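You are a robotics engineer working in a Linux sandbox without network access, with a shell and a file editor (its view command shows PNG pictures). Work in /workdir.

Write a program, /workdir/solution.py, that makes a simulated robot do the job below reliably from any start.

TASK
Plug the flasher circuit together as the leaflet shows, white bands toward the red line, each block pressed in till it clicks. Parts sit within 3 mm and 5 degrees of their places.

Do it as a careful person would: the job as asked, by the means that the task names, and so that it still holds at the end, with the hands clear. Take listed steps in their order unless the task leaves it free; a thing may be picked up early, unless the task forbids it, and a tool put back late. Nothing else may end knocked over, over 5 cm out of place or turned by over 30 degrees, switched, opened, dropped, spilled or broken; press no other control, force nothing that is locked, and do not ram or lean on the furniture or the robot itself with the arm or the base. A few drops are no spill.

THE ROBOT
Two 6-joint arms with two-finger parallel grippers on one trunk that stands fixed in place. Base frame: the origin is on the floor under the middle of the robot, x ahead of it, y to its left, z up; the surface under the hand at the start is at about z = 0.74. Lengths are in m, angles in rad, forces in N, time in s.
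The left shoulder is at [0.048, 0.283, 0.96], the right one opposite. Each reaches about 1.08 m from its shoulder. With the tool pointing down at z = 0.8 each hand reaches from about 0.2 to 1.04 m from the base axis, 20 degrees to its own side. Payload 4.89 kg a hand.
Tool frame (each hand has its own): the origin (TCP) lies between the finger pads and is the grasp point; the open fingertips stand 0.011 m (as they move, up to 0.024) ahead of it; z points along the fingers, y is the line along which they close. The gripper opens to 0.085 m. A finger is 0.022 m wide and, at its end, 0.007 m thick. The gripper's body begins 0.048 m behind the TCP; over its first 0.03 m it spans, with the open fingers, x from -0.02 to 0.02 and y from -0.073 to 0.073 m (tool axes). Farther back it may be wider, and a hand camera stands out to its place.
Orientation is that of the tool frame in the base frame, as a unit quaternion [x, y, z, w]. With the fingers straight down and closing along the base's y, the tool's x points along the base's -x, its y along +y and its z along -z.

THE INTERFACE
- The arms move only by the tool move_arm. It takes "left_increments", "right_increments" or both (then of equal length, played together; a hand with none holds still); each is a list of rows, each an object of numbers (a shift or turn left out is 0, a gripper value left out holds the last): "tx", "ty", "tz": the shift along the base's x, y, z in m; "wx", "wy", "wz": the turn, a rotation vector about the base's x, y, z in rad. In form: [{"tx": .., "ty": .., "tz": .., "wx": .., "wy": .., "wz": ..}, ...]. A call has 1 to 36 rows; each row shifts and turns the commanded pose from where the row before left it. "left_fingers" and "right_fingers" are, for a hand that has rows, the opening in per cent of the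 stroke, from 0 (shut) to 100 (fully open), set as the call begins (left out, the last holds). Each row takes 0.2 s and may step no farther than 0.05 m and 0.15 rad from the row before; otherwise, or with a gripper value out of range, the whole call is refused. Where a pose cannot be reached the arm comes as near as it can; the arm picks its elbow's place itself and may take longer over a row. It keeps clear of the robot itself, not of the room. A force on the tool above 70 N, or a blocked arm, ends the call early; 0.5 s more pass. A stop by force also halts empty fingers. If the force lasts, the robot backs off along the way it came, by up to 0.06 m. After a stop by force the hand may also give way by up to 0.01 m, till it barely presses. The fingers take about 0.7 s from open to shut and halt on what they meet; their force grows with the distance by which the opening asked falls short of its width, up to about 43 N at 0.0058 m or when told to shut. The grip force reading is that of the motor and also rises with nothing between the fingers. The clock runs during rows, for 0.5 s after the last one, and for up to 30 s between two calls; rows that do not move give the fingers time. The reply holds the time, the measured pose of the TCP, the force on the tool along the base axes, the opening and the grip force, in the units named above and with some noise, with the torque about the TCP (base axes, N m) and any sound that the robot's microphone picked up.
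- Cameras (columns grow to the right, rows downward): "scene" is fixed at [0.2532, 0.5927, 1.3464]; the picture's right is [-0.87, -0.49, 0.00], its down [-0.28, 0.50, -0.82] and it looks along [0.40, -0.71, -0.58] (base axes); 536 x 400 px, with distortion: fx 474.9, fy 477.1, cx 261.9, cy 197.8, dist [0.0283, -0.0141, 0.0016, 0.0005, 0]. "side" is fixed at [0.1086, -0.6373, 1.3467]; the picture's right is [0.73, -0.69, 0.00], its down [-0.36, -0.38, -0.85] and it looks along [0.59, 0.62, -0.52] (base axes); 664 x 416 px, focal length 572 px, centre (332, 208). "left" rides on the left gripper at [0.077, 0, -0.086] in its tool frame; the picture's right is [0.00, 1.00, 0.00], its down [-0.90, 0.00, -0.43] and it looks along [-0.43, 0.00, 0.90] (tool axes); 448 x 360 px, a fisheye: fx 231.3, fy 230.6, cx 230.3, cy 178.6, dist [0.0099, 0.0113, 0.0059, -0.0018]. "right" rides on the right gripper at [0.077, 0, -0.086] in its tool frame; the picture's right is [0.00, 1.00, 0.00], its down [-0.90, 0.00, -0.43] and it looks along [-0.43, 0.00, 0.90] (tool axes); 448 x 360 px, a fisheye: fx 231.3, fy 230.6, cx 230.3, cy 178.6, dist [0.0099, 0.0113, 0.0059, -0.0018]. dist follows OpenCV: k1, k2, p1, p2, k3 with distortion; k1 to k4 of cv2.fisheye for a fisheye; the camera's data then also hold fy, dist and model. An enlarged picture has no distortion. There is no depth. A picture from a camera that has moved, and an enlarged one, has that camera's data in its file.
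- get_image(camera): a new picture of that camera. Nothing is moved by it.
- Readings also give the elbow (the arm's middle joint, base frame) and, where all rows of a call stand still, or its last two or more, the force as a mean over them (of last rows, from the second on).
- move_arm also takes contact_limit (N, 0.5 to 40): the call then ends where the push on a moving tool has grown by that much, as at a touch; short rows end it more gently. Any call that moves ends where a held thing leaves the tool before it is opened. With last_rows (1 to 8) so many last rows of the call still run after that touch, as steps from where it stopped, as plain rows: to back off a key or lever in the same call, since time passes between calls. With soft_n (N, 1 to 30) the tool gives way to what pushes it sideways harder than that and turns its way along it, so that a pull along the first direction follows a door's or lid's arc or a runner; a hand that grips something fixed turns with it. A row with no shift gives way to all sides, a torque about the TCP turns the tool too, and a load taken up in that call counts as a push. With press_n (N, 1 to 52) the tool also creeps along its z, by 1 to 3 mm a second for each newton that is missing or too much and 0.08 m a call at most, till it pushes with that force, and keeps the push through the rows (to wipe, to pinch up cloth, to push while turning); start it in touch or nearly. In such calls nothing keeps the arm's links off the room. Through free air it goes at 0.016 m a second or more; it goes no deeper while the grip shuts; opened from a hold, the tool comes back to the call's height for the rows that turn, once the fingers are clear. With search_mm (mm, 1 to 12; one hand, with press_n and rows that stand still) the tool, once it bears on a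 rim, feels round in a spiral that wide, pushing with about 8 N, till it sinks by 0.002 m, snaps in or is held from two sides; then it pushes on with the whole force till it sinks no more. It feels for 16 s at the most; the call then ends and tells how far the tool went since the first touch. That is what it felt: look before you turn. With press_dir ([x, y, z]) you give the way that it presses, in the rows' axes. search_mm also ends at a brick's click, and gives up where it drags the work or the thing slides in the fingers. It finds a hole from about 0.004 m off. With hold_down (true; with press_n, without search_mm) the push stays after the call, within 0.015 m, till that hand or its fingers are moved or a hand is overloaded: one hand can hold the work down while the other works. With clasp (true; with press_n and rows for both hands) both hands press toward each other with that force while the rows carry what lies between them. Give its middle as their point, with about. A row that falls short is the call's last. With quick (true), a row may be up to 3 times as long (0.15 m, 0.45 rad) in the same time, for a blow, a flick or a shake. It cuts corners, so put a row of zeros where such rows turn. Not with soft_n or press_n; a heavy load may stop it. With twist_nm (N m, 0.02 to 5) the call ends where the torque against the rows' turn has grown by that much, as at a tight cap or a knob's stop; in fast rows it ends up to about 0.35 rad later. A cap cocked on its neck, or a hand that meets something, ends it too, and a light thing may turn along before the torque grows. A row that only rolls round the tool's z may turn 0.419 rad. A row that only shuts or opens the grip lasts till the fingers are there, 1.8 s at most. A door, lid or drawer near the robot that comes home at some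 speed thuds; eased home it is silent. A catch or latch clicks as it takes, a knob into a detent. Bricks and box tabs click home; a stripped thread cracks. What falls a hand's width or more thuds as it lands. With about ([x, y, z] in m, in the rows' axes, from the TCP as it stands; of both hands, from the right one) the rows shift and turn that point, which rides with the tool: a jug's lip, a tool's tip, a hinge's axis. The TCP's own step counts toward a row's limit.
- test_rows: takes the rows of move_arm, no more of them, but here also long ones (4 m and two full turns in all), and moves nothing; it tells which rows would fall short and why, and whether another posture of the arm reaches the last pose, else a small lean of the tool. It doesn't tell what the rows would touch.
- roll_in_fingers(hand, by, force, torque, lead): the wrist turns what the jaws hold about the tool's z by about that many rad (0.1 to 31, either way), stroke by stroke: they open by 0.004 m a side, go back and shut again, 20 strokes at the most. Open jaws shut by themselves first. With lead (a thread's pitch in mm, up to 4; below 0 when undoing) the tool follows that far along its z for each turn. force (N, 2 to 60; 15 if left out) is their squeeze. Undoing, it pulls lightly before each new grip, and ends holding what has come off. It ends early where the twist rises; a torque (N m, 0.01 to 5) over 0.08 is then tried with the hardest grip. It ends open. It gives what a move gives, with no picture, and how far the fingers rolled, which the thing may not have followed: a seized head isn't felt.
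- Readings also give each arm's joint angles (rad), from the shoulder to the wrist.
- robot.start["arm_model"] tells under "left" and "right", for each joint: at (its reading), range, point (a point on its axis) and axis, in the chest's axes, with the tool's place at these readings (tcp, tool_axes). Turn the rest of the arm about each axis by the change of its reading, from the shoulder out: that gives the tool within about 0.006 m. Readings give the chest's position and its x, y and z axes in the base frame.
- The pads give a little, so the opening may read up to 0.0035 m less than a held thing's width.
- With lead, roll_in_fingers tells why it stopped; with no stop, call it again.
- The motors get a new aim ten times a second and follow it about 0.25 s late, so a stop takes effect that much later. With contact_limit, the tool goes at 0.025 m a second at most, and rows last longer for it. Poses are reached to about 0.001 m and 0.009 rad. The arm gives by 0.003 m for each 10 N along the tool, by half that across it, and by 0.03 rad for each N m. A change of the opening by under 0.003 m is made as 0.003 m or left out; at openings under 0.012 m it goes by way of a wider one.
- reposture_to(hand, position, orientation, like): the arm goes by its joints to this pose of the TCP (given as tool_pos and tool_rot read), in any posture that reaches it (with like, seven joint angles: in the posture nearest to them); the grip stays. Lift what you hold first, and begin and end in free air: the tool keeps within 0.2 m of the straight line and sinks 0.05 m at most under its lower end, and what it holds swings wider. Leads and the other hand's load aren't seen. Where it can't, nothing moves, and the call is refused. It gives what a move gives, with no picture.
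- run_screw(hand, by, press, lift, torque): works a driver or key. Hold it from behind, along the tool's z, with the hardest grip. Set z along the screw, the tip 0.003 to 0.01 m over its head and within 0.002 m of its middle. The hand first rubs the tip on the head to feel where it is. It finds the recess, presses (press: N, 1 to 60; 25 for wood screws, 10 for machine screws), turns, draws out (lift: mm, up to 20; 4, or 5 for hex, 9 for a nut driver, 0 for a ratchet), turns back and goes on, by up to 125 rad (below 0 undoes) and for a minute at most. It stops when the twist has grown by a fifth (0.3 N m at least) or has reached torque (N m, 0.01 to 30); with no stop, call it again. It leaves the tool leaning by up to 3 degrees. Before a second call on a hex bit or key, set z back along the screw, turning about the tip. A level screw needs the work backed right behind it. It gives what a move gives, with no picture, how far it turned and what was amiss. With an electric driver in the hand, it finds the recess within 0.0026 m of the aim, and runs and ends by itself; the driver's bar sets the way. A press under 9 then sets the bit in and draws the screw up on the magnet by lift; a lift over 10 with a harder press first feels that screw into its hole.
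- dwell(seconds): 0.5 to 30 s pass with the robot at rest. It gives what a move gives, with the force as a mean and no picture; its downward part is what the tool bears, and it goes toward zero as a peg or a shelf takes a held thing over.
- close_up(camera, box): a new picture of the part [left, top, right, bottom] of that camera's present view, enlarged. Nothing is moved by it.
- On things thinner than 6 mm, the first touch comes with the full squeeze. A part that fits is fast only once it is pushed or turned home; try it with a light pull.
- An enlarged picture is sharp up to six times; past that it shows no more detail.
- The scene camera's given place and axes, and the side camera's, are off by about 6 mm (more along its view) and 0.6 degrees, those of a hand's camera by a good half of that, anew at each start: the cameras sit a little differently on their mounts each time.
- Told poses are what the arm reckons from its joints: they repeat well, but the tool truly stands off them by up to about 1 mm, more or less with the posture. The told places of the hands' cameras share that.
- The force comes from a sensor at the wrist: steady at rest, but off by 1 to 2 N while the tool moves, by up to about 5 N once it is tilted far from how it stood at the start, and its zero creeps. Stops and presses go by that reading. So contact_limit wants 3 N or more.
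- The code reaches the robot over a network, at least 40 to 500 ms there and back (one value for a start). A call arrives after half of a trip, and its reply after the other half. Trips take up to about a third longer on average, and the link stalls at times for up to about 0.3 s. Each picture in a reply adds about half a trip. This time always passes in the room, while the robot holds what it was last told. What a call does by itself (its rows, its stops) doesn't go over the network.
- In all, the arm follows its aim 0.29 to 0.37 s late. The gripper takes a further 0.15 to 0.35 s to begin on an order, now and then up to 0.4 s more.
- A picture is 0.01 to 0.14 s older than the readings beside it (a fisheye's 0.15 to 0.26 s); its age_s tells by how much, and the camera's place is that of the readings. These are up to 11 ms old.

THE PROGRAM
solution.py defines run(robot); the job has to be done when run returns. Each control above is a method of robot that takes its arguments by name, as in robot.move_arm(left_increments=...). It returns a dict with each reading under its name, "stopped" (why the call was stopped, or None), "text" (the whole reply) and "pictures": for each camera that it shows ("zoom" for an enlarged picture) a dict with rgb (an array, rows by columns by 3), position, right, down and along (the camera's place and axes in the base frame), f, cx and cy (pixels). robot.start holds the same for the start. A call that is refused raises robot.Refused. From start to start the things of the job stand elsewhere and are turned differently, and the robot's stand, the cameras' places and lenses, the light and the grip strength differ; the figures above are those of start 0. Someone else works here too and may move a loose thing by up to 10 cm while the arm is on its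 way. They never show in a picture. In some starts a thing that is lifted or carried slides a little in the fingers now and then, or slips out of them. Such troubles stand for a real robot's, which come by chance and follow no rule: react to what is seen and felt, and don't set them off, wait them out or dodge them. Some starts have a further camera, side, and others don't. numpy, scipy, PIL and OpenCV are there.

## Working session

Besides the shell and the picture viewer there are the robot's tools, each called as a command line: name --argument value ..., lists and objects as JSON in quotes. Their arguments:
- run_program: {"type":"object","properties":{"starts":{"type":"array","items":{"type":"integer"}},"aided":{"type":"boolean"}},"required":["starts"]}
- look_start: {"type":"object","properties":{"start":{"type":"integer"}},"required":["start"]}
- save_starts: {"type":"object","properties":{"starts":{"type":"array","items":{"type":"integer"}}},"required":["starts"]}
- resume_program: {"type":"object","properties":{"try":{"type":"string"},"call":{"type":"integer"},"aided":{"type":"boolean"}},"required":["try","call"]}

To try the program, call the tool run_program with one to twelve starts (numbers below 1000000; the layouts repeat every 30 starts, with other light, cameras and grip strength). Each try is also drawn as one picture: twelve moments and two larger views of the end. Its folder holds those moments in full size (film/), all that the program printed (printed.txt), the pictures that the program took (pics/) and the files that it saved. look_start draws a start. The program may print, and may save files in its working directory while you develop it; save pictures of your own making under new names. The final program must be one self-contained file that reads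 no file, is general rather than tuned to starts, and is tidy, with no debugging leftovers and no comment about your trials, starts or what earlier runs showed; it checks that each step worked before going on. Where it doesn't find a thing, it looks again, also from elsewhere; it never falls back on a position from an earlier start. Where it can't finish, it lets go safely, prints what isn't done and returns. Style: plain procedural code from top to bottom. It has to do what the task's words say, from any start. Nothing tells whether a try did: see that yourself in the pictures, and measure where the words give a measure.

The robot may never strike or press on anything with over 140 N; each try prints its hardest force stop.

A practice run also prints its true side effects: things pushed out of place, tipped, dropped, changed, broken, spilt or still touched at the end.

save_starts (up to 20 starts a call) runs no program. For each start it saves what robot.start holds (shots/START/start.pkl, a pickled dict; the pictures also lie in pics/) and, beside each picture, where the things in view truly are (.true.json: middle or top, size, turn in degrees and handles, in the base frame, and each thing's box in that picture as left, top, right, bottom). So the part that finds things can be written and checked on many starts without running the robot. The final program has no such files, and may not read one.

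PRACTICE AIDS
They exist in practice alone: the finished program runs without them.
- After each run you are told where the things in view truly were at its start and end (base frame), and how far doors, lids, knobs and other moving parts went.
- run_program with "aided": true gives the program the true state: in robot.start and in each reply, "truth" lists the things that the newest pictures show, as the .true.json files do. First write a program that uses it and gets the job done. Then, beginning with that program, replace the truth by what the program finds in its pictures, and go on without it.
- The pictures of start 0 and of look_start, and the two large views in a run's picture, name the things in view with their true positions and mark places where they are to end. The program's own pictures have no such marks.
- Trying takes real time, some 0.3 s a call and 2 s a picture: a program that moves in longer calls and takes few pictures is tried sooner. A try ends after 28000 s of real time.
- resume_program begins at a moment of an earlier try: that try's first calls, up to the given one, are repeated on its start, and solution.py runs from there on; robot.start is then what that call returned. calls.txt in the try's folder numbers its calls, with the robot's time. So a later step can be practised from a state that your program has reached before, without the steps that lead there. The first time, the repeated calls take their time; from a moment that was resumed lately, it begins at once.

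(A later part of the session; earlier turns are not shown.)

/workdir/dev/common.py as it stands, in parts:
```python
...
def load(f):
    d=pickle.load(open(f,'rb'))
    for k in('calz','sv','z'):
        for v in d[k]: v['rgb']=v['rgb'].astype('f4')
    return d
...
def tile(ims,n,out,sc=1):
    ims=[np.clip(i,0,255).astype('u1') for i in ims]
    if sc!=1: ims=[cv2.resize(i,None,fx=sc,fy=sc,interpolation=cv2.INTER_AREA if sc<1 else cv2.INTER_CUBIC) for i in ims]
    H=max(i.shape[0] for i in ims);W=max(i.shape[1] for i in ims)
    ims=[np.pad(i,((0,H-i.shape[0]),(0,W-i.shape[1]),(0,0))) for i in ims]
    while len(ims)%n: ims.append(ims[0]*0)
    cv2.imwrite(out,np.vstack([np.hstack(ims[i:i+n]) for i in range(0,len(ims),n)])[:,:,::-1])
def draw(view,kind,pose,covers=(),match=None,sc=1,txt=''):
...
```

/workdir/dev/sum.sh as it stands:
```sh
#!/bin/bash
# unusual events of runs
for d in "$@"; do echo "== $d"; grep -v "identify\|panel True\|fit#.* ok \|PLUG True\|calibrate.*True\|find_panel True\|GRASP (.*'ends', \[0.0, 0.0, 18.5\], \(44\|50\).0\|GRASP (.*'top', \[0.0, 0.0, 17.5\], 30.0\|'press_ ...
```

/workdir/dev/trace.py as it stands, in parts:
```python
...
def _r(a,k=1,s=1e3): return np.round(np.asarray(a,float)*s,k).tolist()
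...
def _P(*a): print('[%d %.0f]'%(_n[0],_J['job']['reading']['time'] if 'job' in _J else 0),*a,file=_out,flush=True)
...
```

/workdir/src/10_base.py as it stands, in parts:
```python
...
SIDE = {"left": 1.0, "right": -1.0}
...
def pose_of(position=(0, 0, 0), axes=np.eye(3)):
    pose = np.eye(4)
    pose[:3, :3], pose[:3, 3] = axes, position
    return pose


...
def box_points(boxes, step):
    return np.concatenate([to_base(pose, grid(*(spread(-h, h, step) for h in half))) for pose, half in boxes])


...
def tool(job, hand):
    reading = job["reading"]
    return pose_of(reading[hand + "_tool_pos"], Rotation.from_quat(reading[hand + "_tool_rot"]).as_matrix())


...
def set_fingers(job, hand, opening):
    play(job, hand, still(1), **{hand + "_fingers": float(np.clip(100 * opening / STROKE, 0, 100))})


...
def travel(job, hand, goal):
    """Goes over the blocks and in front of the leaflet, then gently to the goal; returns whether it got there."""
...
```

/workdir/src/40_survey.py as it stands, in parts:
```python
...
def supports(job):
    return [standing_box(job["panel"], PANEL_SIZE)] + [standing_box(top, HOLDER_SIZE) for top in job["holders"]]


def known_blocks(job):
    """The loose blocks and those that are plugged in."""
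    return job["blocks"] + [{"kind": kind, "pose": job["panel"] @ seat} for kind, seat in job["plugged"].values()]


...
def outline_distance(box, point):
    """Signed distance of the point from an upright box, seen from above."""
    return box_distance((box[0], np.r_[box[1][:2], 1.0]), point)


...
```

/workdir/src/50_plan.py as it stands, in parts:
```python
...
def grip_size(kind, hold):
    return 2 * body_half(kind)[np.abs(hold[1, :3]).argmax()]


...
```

```bash
cd /workdir; cat dev/build.sh; cat > dev/drop.py <<'E'

import random
_dropped={}
_deliver=deliver
def deliver(job, load, sockets):
    key=(load['kind'],len(sockets))
    if key not in _dropped:
        _dropped[key]=1
        rng=random.Random(str(key)+str(job['robot'].start['left_tool_pos']))
        hand=load['hand']; p=tool(job,hand); a=p[:3,3].copy(); c=job['panel'][:3,3]
        way=[a+s*(c-a) for s in np.linspace(0,1,200)]
        mode=rng.choice(['any','edge','edge','block'])
        t=rng.choice(way)
        if mode=='edge':
            box=rng.choice(supports(job)[:1]+[b for b in supports(job)[1:] if (b[0][1,3]-c[1])*SIDE[hand]>0])
            pts=[q for q in box_points([(box[0],np.r_[box[1][:2]+0.01,1e-4])],0.002) if abs(outline_distance(box,q))<0.01 and q[0]<c[0]+0.07 and (q[1]-c[1])*SIDE[hand]>-0.05 and q[0]>job['front']+0.12]
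            if pts: t=rng.choice(pts)
        if mode=='block':
            bs=[b for b in known_blocks(job) if (b['pose'][1,3]-c[1])*SIDE[hand]>-0.05 and job['front']+0.12<b['pose'][0,3]<c[0]+0.07]
            if bs: t=rng.choice(bs)['pose'][:3,3]+[rng.uniform(-.015,.015),rng.uniform(-.015,.015),0]
        travel(job,hand,pose_of((t[0],t[1],job['table']+rng.uniform(0.10,0.13)),p[:3,:3]))
        set_fingers(job,hand,grip_size(load['kind'],load['hold'])+0.01); set_fingers(job,hand,0)
        _P('DROPPED',mode,load['kind'],_r(t,0))
    _deliver(job,load,sockets)
_fill=fill
def fill(job,kind,sockets):
    r=_fill(job,kind,sockets)
    if not r: _P('FILL False',kind)
    return True
E
cat dev/trace.py dev/drop.py > v/td.py; dev/build.sh v/td.py; python3 -c "import solution"
```

```text
#!/bin/bash
cd /workdir; python3 - "$@" <<'P'
import glob,sys
parts=[open(f).read().strip('\n') for f in sorted(glob.glob('src/[0-9]*.py'))+sys.argv[1:]]
open('solution.py','w').write('\n\n\n'.join(parts)+'\n')
P
python3 -c "import ast;ast.parse(open('/workdir/solution.py').read())"
```

run_program --starts '[60,72,87,89,73,63]'

```text
start 60: the program ran to its end; ended at 1984 s after 1095 calls; force stops 0; side effects: flash timing b on the floor; picture: runs/017_start60/film.png
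truly, at the start (base frame, m): plug-in panel middle [0.674, 0.02, 0.759], turned -90.0 degrees; blue resistor block middle [0.523, 0.074, 0.749], turned 178.0 degrees; capacitor block middle [0.75, 0.201, 0.749], turned -102.0 degrees; lamp block middle [0.504, -0.04, 0.749], turned 4.0 degrees; transistor block middle [0.509, 0.193, 0.749], turned -139.0 degrees; yellow resistor block middle [0.816, 0.221, 0.749], turned -53.0 degrees; yellow resistor block middle [0.592, -0.148, 0.765], turned -73.0 degrees; transistor block middle [0.656, -0.362, 0.749], turned 108.0 degrees; lamp block middle [0.763, -0.158, 0.749], turned 16.0 degrees; capacitor block middle [0.763, -0.248, 0.749], turned 113.0 degrees; blue resistor block middle [0.536, -0.22, 0.749], turned -23.0 degrees; purple resistor block middle [0.612, -0.282, 0.765], turned -90.0 degrees; block holder middle [0.647, -0.23, 0.748], turned -90.0 degrees; purple resistor block middle [0.682, 0.25, 0.765], turned -90.0 degrees; block holder middle [0.647, 0.25, 0.748], turned -90.0 degrees; leaflet middle [0.916, -0.09, 0.873], turned -88.0 degrees
truly, at the end (base frame, m): plug-in panel middle [0.673, 0.02, 0.759], turned -90.0 degrees; blue resistor block middle [0.733, -0.01, 0.773], turned 90.0 degrees; capacitor block middle [0.653, -0.038, 0.774], turned -91.0 degrees; lamp block middle [0.687, -0.07, 0.775], turned -90.0 degrees; transistor block middle [0.615, -0.07, 0.773], turned -91.0 degrees; yellow resistor block middle [0.596, 0.163, 0.757], turned 88.0 degrees; yellow resistor block middle [0.734, 0.11, 0.773], turned -90.0 degrees; transistor block middle [0.616, 0.11, 0.773], turned -90.0 degrees; lamp block middle [0.688, 0.11, 0.775], turned -90.0 degrees; capacitor block middle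 [0.654, 0.078, 0.774], turned 89.0 degrees; blue resistor block middle [0.264, -0.065, 0.009], turned -78.0 degrees; yellow test lead middle [0.555, 0.585, 0.743]; yellow banana plug middle [0.65, 0.559, 0.746], turned -90.0 degrees; yellow banana plug middle [0.65, 0.611, 0.746], turned -90.0 degrees; solder spool middle [0.657, -0.615, 0.755], turned -90.0 degrees; purple resistor block middle [0.612, -0.282, 0.765], turned -90.0 degrees
Not plugged in: R2, R4
real 2492 cpu 453 calls 1095 {'get_image': 233, 'move_arm': 1537, 'close_up': 223}

start 72: the program ran to its end; ended at 1793 s after 986 calls; force stops 0; side effects: none; picture: runs/017_start72/film.png
truly, at the start (base frame, m): plug-in panel middle [0.667, 0.06, 0.759], turned -90.0 degrees; blue resistor block middle [0.621, 0.48, 0.749], turned -37.0 degrees; capacitor block middle [0.536, 0.253, 0.749], turned 80.0 degrees; lamp block middle [0.566, 0.355, 0.749], turned 79.0 degrees; transistor block middle [0.8, 0.395, 0.749], turned -82.0 degrees; yellow resistor block middle [0.826, 0.331, 0.749], turned 76.0 degrees; yellow resistor block middle [0.756, -0.202, 0.749], turned -47.0 degrees; transistor block middle [0.514, -0.052, 0.749], turned -13.0 degrees; lamp block middle [0.503, -0.239, 0.749], turned -57.0 degrees; capacitor block middle [0.507, 0.021, 0.749], turned 89.0 degrees; blue resistor block middle [0.752, -0.131, 0.749], turned 98.0 degrees; purple resistor block middle [0.682, 0.3, 0.765], turned -90.0 degrees; purple resistor block middle [0.612, -0.232, 0.765], turned -90.0 degrees; block holder middle [0.647, 0.3, 0.748], turned -90.0 degrees; block holder middle [0.647, -0.18, 0.748], turned -90.0 degrees; leaflet middle [0.914, -0.01, 0.873], turned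 -93.0 degrees
truly, at the end (base frame, m): plug-in panel middle [0.665, 0.058, 0.759], turned -90.0 degrees; blue resistor block middle [0.725, 0.028, 0.773], turned 90.0 degrees; capacitor block middle [0.645, 0.0, 0.774], turned -90.0 degrees; lamp block middle [0.679, -0.032, 0.775], turned -90.0 degrees; transistor block middle [0.607, 0.148, 0.773], turned -90.0 degrees; yellow resistor block middle [0.725, -0.032, 0.773], turned 90.0 degrees; yellow resistor block middle [0.574, -0.092, 0.761], turned 77.0 degrees; transistor block middle [0.607, -0.032, 0.773], turned -90.0 degrees; lamp block middle [0.755, -0.12, 0.749], turned -137.0 degrees; capacitor block middle [0.645, 0.116, 0.774], turned -90.0 degrees; blue resistor block middle [0.725, 0.088, 0.773], turned 90.0 degrees; solder spool middle [0.657, -0.565, 0.755], turned -90.0 degrees; stepper motor box middle [0.577, -0.655, 0.764], turned -86.0 degrees; yellow test lead middle [0.555, 0.635, 0.743]; yellow banana plug middle [0.65, 0.609, 0.746], turned -90.0 degrees; block holder middle [0.647, 0.3, 0.748], turned -90.0 degrees
Not plugged in: R1, D1
real 2302 cpu 360 calls 986 {'get_image': 197, 'move_arm': 1511, 'close_up': 192}

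start 87: the program ran to its end; ended at 1886 s after 918 calls; force stops 0; side effects: none; picture: runs/017_start87/film.png
truly, at the start (base frame, m): plug-in panel middle [0.619, 0.023, 0.759], turned -90.0 degrees; blue resistor block middle [0.478, 0.139, 0.749], turned 1.0 degrees; capacitor block middle [0.45, 0.085, 0.749], turned 70.0 degrees; lamp block middle [0.478, -0.102, 0.749], turned 55.0 degrees; transistor block middle [0.702, 0.237, 0.749], turned -79.0 degrees; yellow resistor block middle [0.466, 0.195, 0.749], turned 19.0 degrees; yellow resistor block middle [0.453, -0.041, 0.749], turned 52.0 degrees; transistor block middle [0.456, -0.185, 0.749], turned -11.0 degrees; lamp block middle [0.695, -0.197, 0.749], turned -64.0 degrees; capacitor block middle [0.698, -0.282, 0.749], turned -146.0 degrees; blue resistor block middle [0.455, -0.252, 0.749], turned -60.0 degrees; purple resistor block middle [0.562, -0.282, 0.765], turned -90.0 degrees; purple resistor block middle [0.632, 0.25, 0.765], turned -90.0 degrees; block holder middle [0.597, -0.23, 0.748], turned -90.0 degrees; block holder middle [0.597, 0.25, 0.748], turned -90.0 degrees; leaflet middle [0.853, 0.077, 0.873], turned -88.0 degrees
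truly, at the end (base frame, m): plug-in panel middle [0.617, -0.008, 0.759], turned -89.0 degrees; blue resistor block middle [0.677, -0.037, 0.773], turned 91.0 degrees; capacitor block middle [0.598, -0.066, 0.774], turned -89.0 degrees; lamp block middle [0.633, -0.098, 0.775], turned -88.0 degrees; transistor block middle [0.561, -0.099, 0.773], turned -89.0 degrees; yellow resistor block middle [0.679, -0.097, 0.773], turned 92.0 degrees; yellow resistor block middle [0.675, 0.083, 0.773], turned -89.0 degrees; transistor block middle [0.557, 0.081, 0.773], turned -89.0 degrees; lamp block middle [0.629, 0.082, 0.775], turned -89.0 degrees; capacitor block middle [0.596, 0.05, 0.774], turned -88.0 degrees; blue resistor block middle [0.676, 0.023, 0.773], turned 91.0 degrees; solder spool middle [0.607, -0.615, 0.755], turned -90.0 degrees; purple resistor block middle [0.562, -0.282, 0.765], turned -90.0 degrees; stepper motor box middle [0.527, -0.705, 0.764], turned -86.0 degrees; purple resistor block middle [0.632, 0.25, 0.765], turned -90.0 degrees; block holder middle [0.597, 0.25, 0.748], turned -90.0 degrees
All blocks are plugged in.
real 2296 cpu 236 calls 918 {'get_image': 156, 'move_arm': 1667, 'close_up': 203}

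start 89: the program ran to its end; ended at 2451 s after 1133 calls; force stops 0; side effects: none; picture: runs/017_start89/film.png
truly, at the start (base frame, m): plug-in panel middle [0.546, -0.009, 0.759], turned -179.0 degrees; blue resistor block middle [0.715, 0.186, 0.749], turned -128.0 degrees; capacitor block middle [0.738, 0.342, 0.749], turned 160.0 degrees; lamp block middle [0.611, 0.357, 0.749], turned 179.0 degrees; transistor block middle [0.489, 0.227, 0.749], turned -121.0 degrees; yellow resistor block middle [0.46, 0.15, 0.749], turned 69.0 degrees; yellow resistor block middle [0.48, -0.189, 0.749], turned 97.0 degrees; transistor block middle [0.72, -0.183, 0.749], turned -52.0 degrees; lamp block middle [0.487, -0.29, 0.749], turned -148.0 degrees; capacitor block middle [0.454, -0.311, 0.749], turned -30.0 degrees; blue resistor block middle [0.736, -0.334, 0.749], turned 18.0 degrees; purple resistor block middle [0.562, -0.332, 0.765], turned -90.0 degrees; block holder middle [0.597, -0.28, 0.748], turned -90.0 degrees; purple resistor block middle [0.632, 0.2, 0.765], turned -90.0 degrees; block holder middle [0.597, 0.2, 0.748], turned -90.0 degrees; leaflet middle [0.871, -0.028, 0.873], turned -90.0 degrees
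truly, at the end (base frame, m): plug-in panel middle [0.546, -0.009, 0.759], turned -179.0 degrees; blue resistor block middle [0.612, 0.345, 0.767], turned -100.0 degrees; capacitor block middle [0.488, 0.01, 0.774], turned 1.0 degrees; lamp block middle [0.611, 0.359, 0.749], turned -86.0 degrees; transistor block middle [0.488, 0.115, 0.756], turned 69.0 degrees; yellow resistor block middle [0.457, -0.07, 0.773], turned 1.0 degrees; yellow resistor block middle [0.637, -0.068, 0.773], turned -179.0 degrees; transistor block middle [0.455, 0.048, 0.773], turned -179.0 degrees; lamp block middle [0.636, -0.022, 0.775], turned -179.0 degrees; capacitor block middle [0.604, 0.012, 0.774], turned -179.0 degrees; blue resistor block middle [0.577, -0.069, 0.773], turned -179.0 degrees; yellow test lead middle [0.505, 0.535, 0.743]; yellow banana plug middle [0.6, 0.509, 0.746], turned -90.0 degrees; purple resistor block middle [0.562, -0.332, 0.765], turned -87.0 degrees; yellow banana plug middle [0.6, 0.561, 0.746], turned -90.0 degrees; solder spool middle [0.607, -0.665, 0.755], turned -90.0 degrees
Not plugged in: R3, D2, T1
real 2828 cpu 396 calls 1133 {'get_image': 238, 'move_arm': 1926, 'close_up': 230}

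start 73: the program ran to its end; ended at 2255 s after 1074 calls; force stops 0; side effects: none; picture: runs/017_start73/film.png
truly, at the start (base frame, m): plug-in panel middle [0.617, 0.06, 0.759], turned -90.0 degrees; blue resistor block middle [0.689, 0.246, 0.749], turned -115.0 degrees; capacitor block middle [0.823, 0.309, 0.749], turned 84.0 degrees; lamp block middle [0.578, 0.399, 0.749], turned -5.0 degrees; transistor block middle [0.681, 0.34, 0.749], turned -87.0 degrees; yellow resistor block middle [0.728, 0.31, 0.749], turned 177.0 degrees; yellow resistor block middle [0.443, -0.085, 0.749], turned -139.0 degrees; transistor block middle [0.52, -0.278, 0.749], turned -98.0 degrees; lamp block middle [0.474, -0.2, 0.749], turned 12.0 degrees; capacitor block middle [0.741, -0.223, 0.749], turned 121.0 degrees; blue resistor block middle [0.692, -0.125, 0.749], turned 112.0 degrees; purple resistor block middle [0.562, -0.232, 0.765], turned -90.0 degrees; block holder middle [0.597, -0.18, 0.748], turned -90.0 degrees; purple resistor block middle [0.632, 0.3, 0.765], turned -90.0 degrees; block holder middle [0.597, 0.3, 0.748], turned -90.0 degrees; yellow banana plug middle [0.6, 0.609, 0.746], turned -90.0 degrees
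truly, at the end (base frame, m): plug-in panel middle [0.615, 0.06, 0.759], turned -90.0 degrees; blue resistor block middle [0.783, 0.286, 0.761], turned 123.0 degrees; capacitor block middle [0.595, 0.117, 0.774], turned 90.0 degrees; lamp block middle [0.63, -0.03, 0.775], turned -90.0 degrees; transistor block middle [0.558, -0.031, 0.773], turned -90.0 degrees; yellow resistor block middle [0.676, -0.03, 0.773], turned 90.0 degrees; yellow resistor block middle [0.675, 0.15, 0.773], turned -90.0 degrees; transistor block middle [0.56, -0.112, 0.766], turned 91.0 degrees; lamp block middle [0.629, 0.15, 0.775], turned -90.0 degrees; capacitor block middle [0.596, 0.001, 0.774], turned -90.0 degrees; blue resistor block middle [0.675, 0.09, 0.773], turned -90.0 degrees; solder spool middle [0.607, -0.565, 0.755], turned -90.0 degrees; stepper motor box middle [0.527, -0.655, 0.764], turned -86.0 degrees; yellow test lead middle [0.505, 0.635, 0.743]; yellow banana plug middle [0.6, 0.609, 0.746], turned -90.0 degrees; purple resistor block middle [0.632, 0.3, 0.765], turned -90.0 degrees
Not plugged in: R3, T1
real 2655 cpu 400 calls 1074 {'get_image': 235, 'move_arm': 1762, 'close_up': 228}

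start 63: the program ran to its end; ended at 1704 s after 966 calls; force stops 0; side effects: none; picture: runs/017_start63/film.png
truly, at the start (base frame, m): plug-in panel middle [0.69, -0.088, 0.759], turned -88.0 degrees; blue resistor block middle [0.665, 0.332, 0.749], turned -39.0 degrees; capacitor block middle [0.488, -0.011, 0.749], turned -106.0 degrees; lamp block middle [0.632, 0.251, 0.749], turned 94.0 degrees; transistor block middle [0.53, 0.24, 0.749], turned -9.0 degrees; yellow resistor block middle [0.502, 0.131, 0.749], turned -126.0 degrees; yellow resistor block middle [0.612, -0.278, 0.765], turned -90.0 degrees; transistor block middle [0.522, -0.414, 0.749], turned 172.0 degrees; lamp block middle [0.505, -0.232, 0.749], turned 3.0 degrees; capacitor block middle [0.77, -0.282, 0.749], turned -95.0 degrees; blue resistor block middle [0.527, -0.307, 0.749], turned 49.0 degrees; purple resistor block middle [0.612, -0.382, 0.765], turned -90.0 degrees; purple resistor block middle [0.682, 0.15, 0.765], turned -90.0 degrees; block holder middle [0.647, 0.15, 0.748], turned -90.0 degrees; block holder middle [0.647, -0.33, 0.748], turned -90.0 degrees; solder spool middle [0.657, -0.715, 0.755], turned -90.0 degrees
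truly, at the end (base frame, m): plug-in panel middle [0.688, -0.088, 0.759], turned -88.0 degrees; blue resistor block middle [0.749, -0.115, 0.773], turned 92.0 degrees; capacitor block middle [0.671, -0.146, 0.774], turned 92.0 degrees; lamp block middle [0.699, 0.003, 0.775], turned -88.0 degrees; transistor block middle [0.627, 0.0, 0.773], turned -88.0 degrees; yellow resistor block middle [0.752, -0.175, 0.773], turned -88.0 degrees; yellow resistor block middle [0.745, 0.004, 0.773], turned 92.0 degrees; transistor block middle [0.614, -0.234, 0.759], turned 72.0 degrees; lamp block middle [0.706, -0.177, 0.775], turned -88.0 degrees; capacitor block middle [0.666, -0.031, 0.774], turned 92.0 degrees; blue resistor block middle [0.747, -0.055, 0.773], turned 92.0 degrees; yellow test lead middle [0.555, 0.485, 0.743]; purple resistor block middle [0.611, -0.382, 0.765], turned -91.0 degrees; yellow banana plug middle [0.65, 0.459, 0.746], turned -90.0 degrees; yellow banana plug middle [0.65, 0.511, 0.746], turned -90.0 degrees; block holder middle [0.647, -0.33, 0.748], turned -90.0 degrees
Not plugged in: T2
real 2154 cpu 264 calls 966 {'get_image': 161, 'move_arm': 1551, 'close_up': 151}
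```

```bash
cd /workdir; for s in 87 72; do W=170 dev/sum.sh runs/017_start$s | grep -v "contact_limit': 8.0}\|search_mm.*snap\|'contact_limit': 3.0" | cut -c1-150 | grep -v survey; done
```

```text
== runs/017_start87
[92 183] DROPPED any blue [502.0, -169.0, 798.0]
[100 194] GRASP None
[100 194] DRAG [-15.1, -34.3, 0.0] [0.0, 0.0, -1.0]
[105 208]   move right {'press_n': 5.0, } [0.4917, -0.2041, 0.7817] [0.8, 1.8, 5.0] 0.0 heard None None
[113 227] GRASP ('blue', 'left', 'ends', [3.0, 0.0, 18.5], 44.0)
[142 289]  panel False 49 237 [619.0, 22.8, 764.1] -89.08
[176 353] DROPPED edge blue [658.0, -144.0, 752.0]
[244 487] DROPPED edge yellow [665.0, 216.0, 749.0]
[298 592] GRASP None
[298 592] DRAG [-32.6, 7.9, 0.0] [0.0, 0.0, -1.0]
[305 610]   move left {'press_n': 5.0, } [0.6972, 0.1744, 0.7816] [2.2, -0.6, 4.6] 0.0 heard None None
[324 650] DROPPED any yellow [658.0, 83.0, 788.0]
[376 744] GRASP None
[376 744] DRAG [12.7, 5.6, 0.0] [0.0, 0.0, -1.0]
[381 759]   move right {'press_n': 5.0, } [0.7075, -0.1928, 0.7814] [-1.9, -1.9, 6.1] 0.0 heard None None
[388 772] GRASP ('lamp', 'right', 'ends', [-3.0, 0.0, 18.5], 39.0)
[401 802] DROPPED any lamp [480.0, -103.0, 810.0]
[409 814] GRASP ('lamp', 'right', 'side', [0.0, 0.0, 27.0], 30.0)
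[423 848] PUT_DOWN None [0.046, 0.028] [[0.1, 0.2, -0.8], [-0.2, -0.5, -1.0]]
[491 987] DROPPED edge lamp [631.0, -145.0, 752.0]
[544 1097] GRASP ('capacitor', 'right', 'ends', [3.0, 0.0, 18.5], 44.0)
[557 1128] DROPPED block capacitor [669.0, 17.0, 776.0]
[650 1310] DROPPED any capacitor [589.0, 8.0, 772.0]
[658 1319] GRASP None
[658 1319] DRAG [-99.9, 9.2, 0.0] [0.0, 0.0, -1.0]
[663 1336]   move left {'press_n': 5.0, } [0.4801, 0.0227, 0.7785] [1.0, -0.4, -0.1] 0.0 heard None None
[664 1344]   move left {'press_n': 5.0, } [0.4806, 0.0231, 0.7762] [0.9, 0.2, 0.1] 0.0 heard None None
[674 1358] INSPECT None capacitor [480.6, 23.1, 772.7]
[677 1366] GRASP ('capacitor', 'left', 'ends', [-3.0, 0.0, 18.5], 44.0)
[734 1485] DROPPED edge transistor [655.0, -305.0, 748.0]
[797 1612] DROPPED edge transistor [660.0, 171.0, 748.0]
[843 1713] GRASP None
[843 1713] DRAG [-7.6, 20.4, 0.0] [0.0, 0.0, -1.0]
[848 1733]   move left {'press_n': 5.0, } [0.6623, 0.158, 0.8046] [1.7, 0.4, 4.4] 0.0 heard None None
[854 1744] GRASP ('transistor', 'left', 'side', [0.0, 0.0, 30.0], 30.0)
[868 1780] PUT_DOWN None [0.028, 0.052] [[0.7, -1.3, -1.7], [0.2, -0.9, 0.2]]
== runs/017_start72
[91 160] DROPPED any blue [665.0, 75.0, 766.0]
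[155 265] DROPPED block blue [600.0, -232.0, 769.0]
[234 394] DROPPED edge yellow [604.0, -96.0, 749.0]
[274 466] GRASP None
[274 466] DRAG [-39.3, -22.6, 0.0] [0.0, 0.0, -1.0]
[279 479]   move right {'press_n': 5.0, } [0.5429, -0.1062, 0.7767] [-0.4, 0.6, -0.3] 0.0 heard None None
[290 498] INSPECT None yellow [542.9, -106.2, 756.2]
[324 565] GRASP None
[324 565] DRAG [-39.3, -22.5, 0.0] [0.0, 0.0, -1.0]
[329 579]   move right {'press_n': 5.0, } [0.5423, -0.106, 0.7863] [0.0, 0.3, -0.3] 0.0 heard None None
[336 590] INSPECT None yellow [542.3, -106.0, 756.2]
[343 609] GRASP None
[343 609] DRAG [-39.5, -22.3, 0.0] [0.0, 0.0, -1.0]
[348 623]   move right {'press_n': 5.0, } [0.5416, -0.1076, 0.7819] [0.1, -0.1, -0.2] 0.0 heard None None
[355 635] INSPECT None yellow [541.6, -107.6, 756.3]
[358 641] GRASP None
[411 736] GRASP None
[411 736] DRAG [-35.6, -11.6, 0.0] [0.0, 0.0, -1.0]
[426 762] INSPECT None yellow [573.1, -90.8, 756.2]
[458 818] INSPECT None yellow [574.8, -91.7, 756.2]
[465 833] INSPECT None yellow [572.6, -92.3, 769.2]
[501 899] INSPECT None yellow [574.8, -91.8, 756.2]
[501 899] FILL False yellow
[505 909] GRASP None
[505 909] DRAG [-29.6, 0.7, 0.0] [0.0, 0.0, -1.0]
[510 924]   move left {'press_n': 5.0, } [0.5377, 0.3534, 0.782] [1.0, 0.0, 2.7] 0.0 heard None None
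[528 962] DROPPED block lamp [722.0, 39.0, 776.0]
[536 970] GRASP None
[536 970] DRAG [-32.6, 7.7, 0.0] [0.0, 0.0, -1.0]
[541 986]   move left {'press_n': 5.0, } [0.6884, 0.0652, 0.8016] [0.4, 0.3, 0.6] 0.0 heard None None
[549 997] INSPECT None lamp [688.4, 65.2, 773.2]
[553 1006] GRASP None
[553 1006] DRAG [-29.6, -0.9, 0.0] [0.0, 0.0, -1.0]
[558 1021]   move left {'press_n': 5.0, } [0.6879, 0.057, 0.8054] [0.1, 0.0, 0.6] 0.0 heard None None
[566 1032] INSPECT None lamp [687.9, 57.0, 773.1]
[570 1039] GRASP None
[570 1039] DRAG [-21.7, -1.1, 0.0] [0.0, 0.0, -1.0]
[575 1055]   move left {'press_n': 5.0, } [0.6864, 0.0589, 0.806] [1.3, 0.8, 6.1] 0.0 heard None None
[583 1065] INSPECT None lamp [686.4, 58.9, 773.1]
[587 1072] GRASP None
[587 1072] DRAG [-13.9, -0.3, 0.0] [0.0, 0.0, -1.0]
[592 1085]   move left {'press_n': 5.0, } [0.6867, 0.0573, 0.8062] [1.7, 0.8, 5.9] 0.0 heard None None
[600 1094] INSPECT None lamp [686.7, 57.3, 773.3]
[604 1102] GRASP None
[604 1102] DRAG [-9.9, -0.2, 0.0] [0.0, 0.0, -1.0]
[609 1116]   move left {'press_n': 5.0, } [0.6852, 0.0564, 0.8063] [1.2, 0.7, 5.5] 0.0 heard None None
[616 1124] GRASP ('lamp', 'left', 'ends', [-3.0, 0.0, 18.5], 44.0)
[672 1224] DROPPED edge lamp [734.0, -75.0, 752.0]
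[680 1235] GRASP None
[680 1235] DRAG [21.0, 5.7, 0.0] [0.0, 0.0, -1.0]
[685 1246]   move right {'press_n': 5.0, } [0.7542, -0.1187, 0.7817] [-2.6, -1.3, 5.0] 0.0 heard None None
[689 1256] FILL False lamp
[706 1286] DROPPED edge capacitor [702.0, 191.0, 752.0]
[805 1454] DROPPED any capacitor [557.0, 32.0, 798.0]
[870 1570] DROPPED edge transistor [568.0, 88.0, 752.0]
[936 1697]   move left {'left_fingers': 56.47058823529411} [0.7512, 0.2773, 0.8701] [-0.2, -0.8, 0.0] 0.0477 heard thud None
[937 1700] DROPPED any transistor [751.0, 277.0, 796.0]
```

```bash
cd /workdir; sed -n '/^\[113 227/,/^\[160 /p' runs/017_start87/trace.txt | cut -c1-170 | head -20; cat > dev/lean_cases.py <<'E'
CASES=[('017_start60','yellow',(0.596,0.163,0.757)),('017_start72','yellow',(0.574,-0.092,0.761)),('017_start89','blue',(0.612,0.345,0.767)),('017_start89','lamp',(0.611,0.359,0.749)),
('017_start89','transistor',(0.488,0.115,0.756)),('017_start73','blue',(0.783,0.286,0.761)),('017_start73','transistor',(0.56,-0.112,0.766)),('017_start63','transistor',(0.614,-0.234,0.759))]
E
python3 - <<'E'
exec(open('dev/common.py').read()); exec(open('dev/lean_cases.py').read())
ims=[]
for run,kind,p in CASES:
    L=pickle.load(open(f'runs/{run}/log.pkl','rb'))
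    ids=[i for i,f in enumerate(L['fits']) if f['kind']==kind and f['who']=='identify' and np.linalg.norm(f['pose'][:2,3]-p[:2])<0.02]
    print(run,kind,ids,[int(L['fits'][i]['ok']) for i in ids])
    for i in (ids[len(ids)//2],ids[-1]) if ids else ():
        f=L['fits'][i]; v=dict(f['views'][0]); v['rgb']=v['rgb'].astype('f4')
        ims.append(draw(v,f['kind'],None,f['covers'],txt=run[-2:]+'#%d %s'%(i,f['ok']))[60:-60,60:-60])
tile(ims,6,'v/a.png',0.9)
E
```

```text
[113 227] GRASP ('blue', 'left', 'ends', [3.0, 0.0, 18.5], 44.0)
[117 238]  fit#24 pick_up blue left ok [73.72, 60.8, 0.93, 1.0, 0.94] [127.0, 70.0] d [0.1, 1.3, -1.0] [-0.2, -0.1, -0.2]
[125 256]  fit#25 measure_held blue left ok [58.41, 57.48, 0.88, 0.99, 0.58] [58.0, 36.0] hold [2.7, 0.2, 18.4] [0.0, 1.2, -0.0]
[131 268]  fit#26 hand_over blue right ok [33.14, 40.36, 0.89, 0.8, -1.0] [33.0] d [-0.3, -1.1, -0.0] [-0.0, 0.0, 0.2]
[136 276]  fit#27 measure_held blue left ok [37.58, 40.93, 0.97, 1.0, 0.62] [38.0, 7.0] hold [0.1, -0.7, 16.9] [-0.0, 0.4, -0.0]
[141 289]  fit#28 measure_held blue right ok [44.91, 47.89, 0.68, 0.98, -1.0] [45.0] hold [0.1, -0.2, 16.1] [-0.0, 0.4, 0.0]
[142 289]  panel False 49 237 [619.0, 22.8, 764.1] -89.08
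[145 294] find_panel True [618.2, -8.4, 764.1]
[148 301]  fit#29 measure_held blue right ok [47.21, 50.53, 0.72, 0.97, -1.0] [47.0] hold [0.1, -0.1, 16.2] [-0.0, 0.4, 0.0]
[149 301]  panel True 225 237 [618.8, -8.3, 763.7] -89.15
[151 304]  fit#30 measure_held blue right ok [44.95, 48.54, 0.69, 0.96, -1.0] [45.0] hold [0.1, -0.1, 16.7] [-0.0, 0.4, 0.0]
[152 304]  panel True 204 213 [618.7, -8.3, 763.9] -89.16
[154 307]   move right {'press_n': 22.0, 'press_dir': [0.0, 0.0, -1.0]} [0.6796, -0.0369, 0.7929] [-5.8, -3.0, 21.4] 0.018 heard snap None
[154 310] PRESS True [0.5, 0.3, 0.3]
[159 318]  fit#31 is_seated blue right ok [47.83, 49.3, 0.75, 0.97, -1.0] [48.0] d [-0.6, -0.7, -0.2] [-0.0, 0.0, -0.4]
[159 318] PLUG True ['R3']
[162 323]  fit#32 identify blue right ok [59.09, 43.57, 0.83, 1.0, 0.84] [59.0, 39.0] [492.0, -204.0, 749.0] up [0.0, -1.0, 0.0]
[163 323] GRASP ('blue', 'right', 'ends', [0.0, 0.0, 18.5], 44.0)
[167 334]  fit#33 pick_up blue right ok [66.45, 57.83, 0.93, 0.96, 0.74] [129.0, 98.0] d [0.3, 0.8, -0.4] [-1.1, 0.1, 0.7]
[176 353] DROPPED edge blue [658.0, -144.0, 752.0]
017_start60 yellow [93, 96, 97, 99, 100, 101, 102, 104, 105, 106, 107, 108, 109, 110, 111, 112, 117, 118, 119, 120, 121, 122, 124, 125] [0, 0, 1, 0, 1, 1, 1, 0, 0, 1, 0, 0, 0, 0, 0, 1, 0, 0, 1, 0, 0, 1, 1, 1]
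017_start72 yellow [46, 48, 49, 50, 51, 52, 53, 54, 55, 56, 57, 58, 59, 60, 61, 62, 63, 64, 65, 66, 75, 76, 77, 78, 79, 81, 82, 83, 84, 85, 86, 87, 89, 90, 91, 92, 93, 99, 101, 104, 106, 109, 111, 114, 116, 119, 121, 137] [1, 0, 0, 1, 0, 0, 0, 0, 1, 0, 0, 1, 0, 1, 0, 0, 1, 0, 1, 1, 1, 0, 0, 0, 0, 1, 0, 1, 0, 0, 0, 0, 1, 0, 0, 0, 0, 0, 0, 0, 0, 0, 0, 0, 0, 0, 0, 1]
017_start89 blue [31, 34, 36, 39, 42, 45, 49, 52, 55, 58, 62, 102, 105] [1, 1, 1, 1, 1, 1, 1, 1, 1, 1, 1, 1, 1]
017_start89 lamp [6, 33, 47, 60, 64, 101, 104, 111, 117, 124] [1, 1, 0, 0, 1, 0, 1, 0, 0, 0]
017_start89 transistor [162, 163, 165, 166, 167, 168, 169, 170, 171, 172, 173, 175, 177, 179, 181, 182, 183, 184, 185] [1, 1, 0, 0, 1, 0, 0, 1, 0, 1, 1, 1, 1, 1, 0, 0, 1, 0, 1]
017_start73 blue [34, 36, 38, 46, 50, 121, 125, 129, 131, 147, 149, 152, 162, 164] [0, 0, 0, 0, 0, 0, 0, 0, 0, 0, 0, 0, 0, 0]
017_start73 transistor [165, 166, 167, 169, 170, 171, 173, 174, 175, 177] [1, 1, 1, 1, 1, 1, 1, 1, 1, 1]
017_start63 transistor [139, 140, 141, 142] [1, 1, 1, 1]
```

View /workdir/v/a.png

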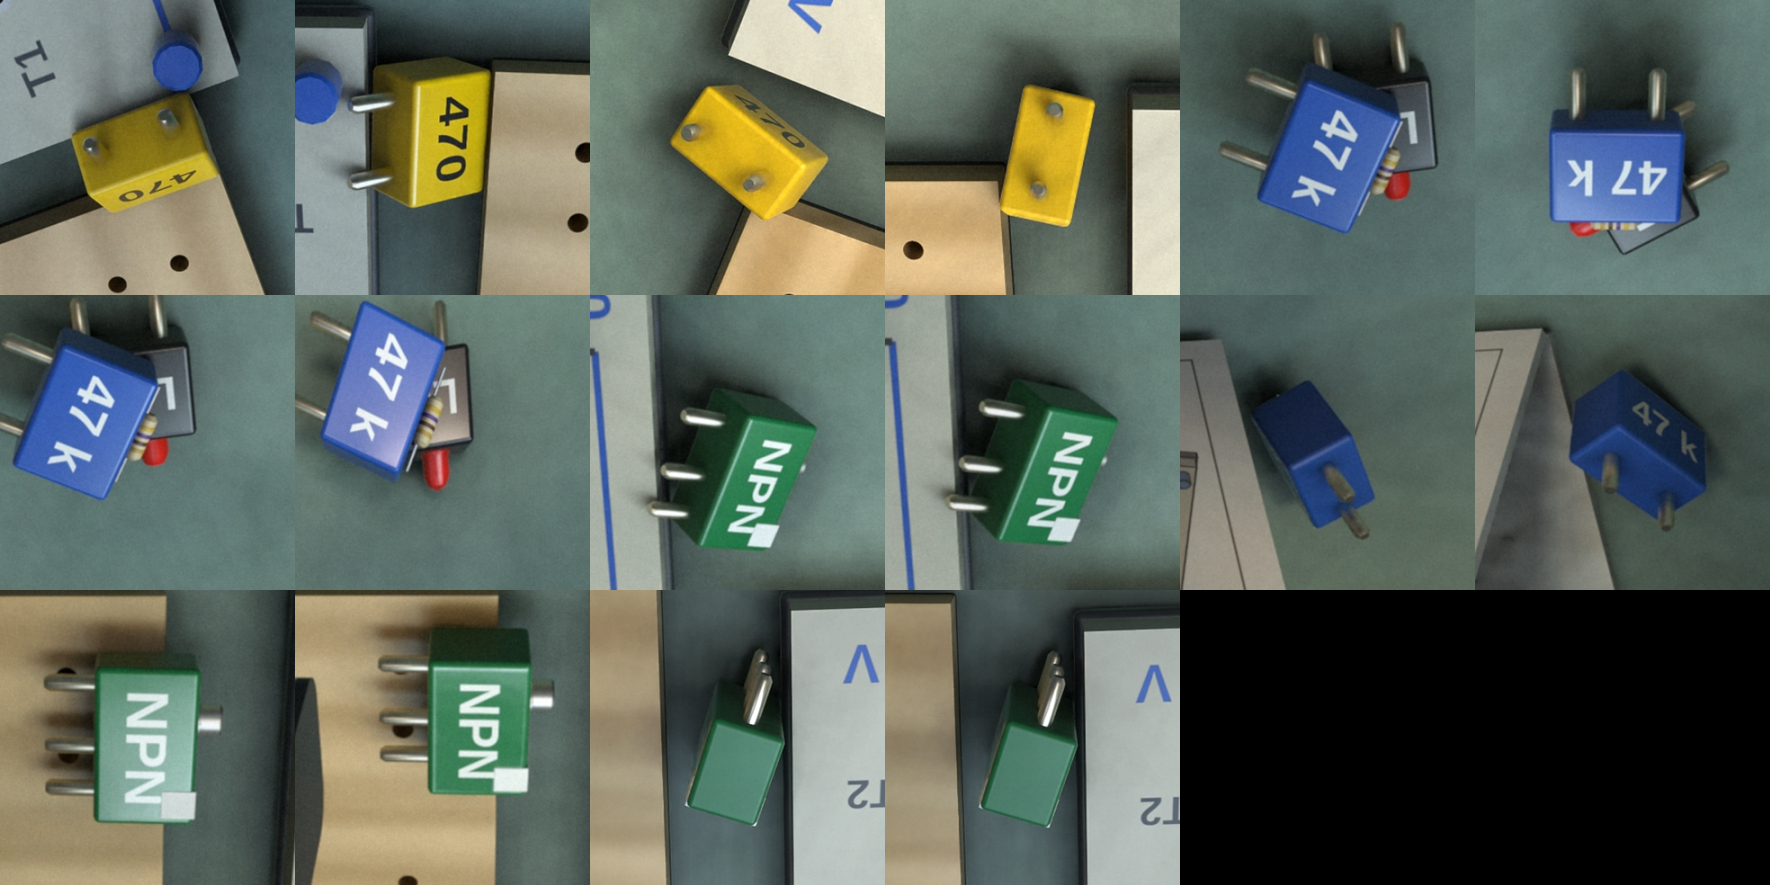

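```bash
cd /workdir; python3 - <<'E'
import re,glob,numpy as np
exec(open('dev/lean_cases.py').read())
def fits(f):
    for l in open(f):
        m=re.search(r'fit#(\d+) identify (\w+) (\w+) ok \[([^\]]*)\] \[[^\]]*\] \[([^\]]*)\]',l)
        if m: yield m[2],[float(x) for x in m[4].split(',')],np.array([float(x) for x in m[5].split(',')])
for run,kind,p in CASES:
    print(run,kind,[(int(s[0]),s[2]) for k,s,q in fits(f'runs/{run}/trace.txt') if k==kind and np.linalg.norm(q[:2]/1e3-p[:2])<0.02][:12])
A=np.array([s for f in glob.glob('runs/01[56]_*/trace.txt') for k,s,q in fits(f)])
print(np.percentile(A[:,0],[0,1,5,10,50]),np.percentile(A[:,2],[0,1,5,10,50]))
E
grep -A14 "DROPPED.*transistor" runs/017_start73/trace.txt | grep -v "panel\|measure_h" | head -24| cut -c1-190; tail -8 runs/017_start63/trace.txt | cut -c1-190
```

```text
017_start60 yellow [(29, 0.5), (26, 0.53), (28, 0.5), (35, 0.54), (29, 0.58), (23, 0.49), (26, 0.55), (37, 0.52), (47, 0.37), (31, 0.47)]
017_start72 yellow [(27, 0.49), (30, 0.55), (28, 0.5), (32, 0.59), (43, 0.43), (31, 0.53), (25, 0.46), (26, 0.55), (25, 0.64), (32, 0.75), (25, 0.65), (32, 0.76)]
017_start89 blue [(53, 0.52), (59, 0.75), (66, 0.65), (53, 0.64), (55, 0.66), (51, 0.63), (54, 0.66), (45, 0.69), (51, 0.69), (55, 0.61), (53, 0.67), (44, 0.67)]
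017_start89 lamp [(93, 0.83), (41, 0.43), (34, 0.57), (24, 0.54)]
017_start89 transistor [(55, 0.37), (48, 0.43), (46, 0.61), (45, 0.6), (43, 0.34), (54, 0.33), (50, 0.36), (56, 0.36), (47, 0.37), (49, 0.61), (54, 0.34)]
017_start73 blue []
017_start73 transistor [(97, 0.76), (53, 0.49), (64, 0.68), (95, 0.73), (55, 0.5), (63, 0.7), (95, 0.73), (58, 0.55), (62, 0.69), (97, 0.73)]
017_start63 transistor [(68, 0.81), (68, 0.81), (70, 0.83), (70, 0.82)]
[26.48   35.2081 44.99   50.082  72.295 ] [0.37   0.4897 0.55   0.6    0.77  ]
[863 1734] DROPPED any transistor [696.0, 307.0, 805.0]
[872 1748]  fit#146 identify transistor left ok [76.49, 44.59, 0.46, 0.53, 0.97] [76.0, 39.0] [685.0, 307.0, 749.0] up [-0.0, -1.0, 0.0]
[875 1756]  fit#147 identify blue left NO [23.16, 27.39, 0.38, 0.91, 0.41] [23.0, 23.0] [782.0, 284.0, 756.0] up [-1.0, -0.0, 0.0]
[876 1756]  fit#148 identify lamp left NO [14.4, 29.4, 0.26, 0.82, 0.29] [14.0, 10.0] [824.0, 194.0, 749.0] up [-0.0, 1.0, -0.0]
[879 1763]  fit#149 identify blue left NO [24.09, 25.73, 0.33, 0.78, -1.0] [24.0, 24.0] [779.0, 285.0, 764.0] up [-0.0, 0.0, 1.0]
[896 1792] survey ['purple', 'purple', 'transistor', 'transistor'] 2 4 0.396 ('765.0, 47.0, 740.0', 3.0)
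[899 1808]  fit#150 identify transistor left ok [49.81, 38.28, 0.52, 0.26, 0.8] [50.0, 34.0] [684.0, 308.0, 749.0] up [-0.0, -1.0, -0.0]
[900 1808] GRASP None
[900 1808] DRAG [32.2, -9.2, 0.0] [0.0, 0.0, -1.0]
[904 1822]   move left {'contact_limit': 3.0} [0.6839, 0.3086, 0.7809] [0.2, 0.2, 1.6] 0.0 heard None stopped in row 3 (left hand): the force on the tool changed by as much as was asked; the
[905 1824]   move left {'press_n': 5.0, 'press_dir': [0.0, 0.0, -1.0]} [0.7161, 0.299, 0.7808] [-0.7, 0.3, 3.3] 0.0 heard None None
[910 1836]  fit#151 identify transistor left ok [67.57, 54.72, 0.75, 0.02, 0.83] [68.0, 43.0] [716.0, 298.0, 749.0] up [-0.0, -1.0, 0.0]
[912 1836]  fit#152 identify blue left NO [22.23, 22.0, 0.28, 0.82, -1.0] [22.0, 22.0] [777.0, 285.0, 764.0] up [-0.0, -0.0, 1.0]
[912 1836] GRASP ('transistor', 'left', 'ends', [0.0, 0.0, 18.5], 50.0)
[916 1850]  fit#153 pick_up transistor left ok [107.76, 66.05, 0.72, 0.93, 0.94] [164.0, 97.0] d [0.8, 2.3, 1.1] [-0.3, 0.1, -0.1]
--
[968 1963] DROPPED any transistor [568.0, -107.0, 788.0]
[979 1982]  fit#162 identify blue left NO [24.24, 22.16, 0.41, 0.96, -1.0] [24.0, 23.0] [780.0, 282.0, 764.0] up [-0.0, 0.0, 1.0]
[980 1982]  fit#163 identify lamp left NO [10.66, 28.86, 0.26, 0.72, 0.25] [11.0, 7.0] [824.0, 194.0, 749.0] up [-0.0, 1.0, -0.0]
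[983 1988]  fit#164 identify blue left NO [23.56, 24.31, 0.31, 0.8, -1.0] [24.0, 23.0] [779.0, 285.0, 764.0] up [-0.0, -0.0, 1.0]
[991 2003]  fit#165 identify transistor right ok [97.1, 82.06, 0.76, 0.54, 0.82] [97.0, 50.0] [567.0, -109.0, 766.0] up [0.0, -1.0, 0.0]
[1001 2021] survey ['purple', 'purple', 'transistor'] 2 3 0.396 ('765.0, 46.0, 740.0', 3.0)
[1003 2033]  fit#166 identify transistor right ok [53.2, 35.82, 0.49, 0.26, 0.83] [53.0, 50.0] [574.0, -108.0, 749.0] up [0.0, -1.0, 0.0]
[1004 2033] GRASP None
[949 1670]   move right {'contact_limit': 3.0} [0.6238, -0.2341, 0.8024] [0.0, -0.1, 2.9] 0.0 heard None stopped in row 2 (right hand): the force on the tool changed by as much as was asked;
[950 1671]   move right {'press_n': 5.0, 'press_dir': [0.0, 0.0, -1.0]} [0.6182, -0.234, 0.8019] [1.0, -0.5, 4.0] 0.0 heard None None
[955 1679]  fit#142 identify transistor right ok [70.37, 33.11, 0.82, 0.99, 0.83] [70.0, 70.0] [620.0, -235.0, 759.0] up [1.0, -0.0, 0.0]
[956 1679] GRASP None
[956 1679] DRAG [-6.0, 0.3, 0.0] [0.0, 0.0, -1.0]
[960 1692]   move right {'contact_limit': 3.0} [0.6199, -0.2346, 0.8023] [0.2, 0.5, 2.4] 0.0 heard None stopped in row 2 (right hand): the force on the tool changed by as much as was asked; 
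[961 1693]   move right {'press_n': 5.0, 'press_dir': [0.0, 0.0, -1.0]} [0.6151, -0.2345, 0.8022] [1.5, -0.5, 5.7] 0.0 heard None None
[965 1701] FILL False transistor
```

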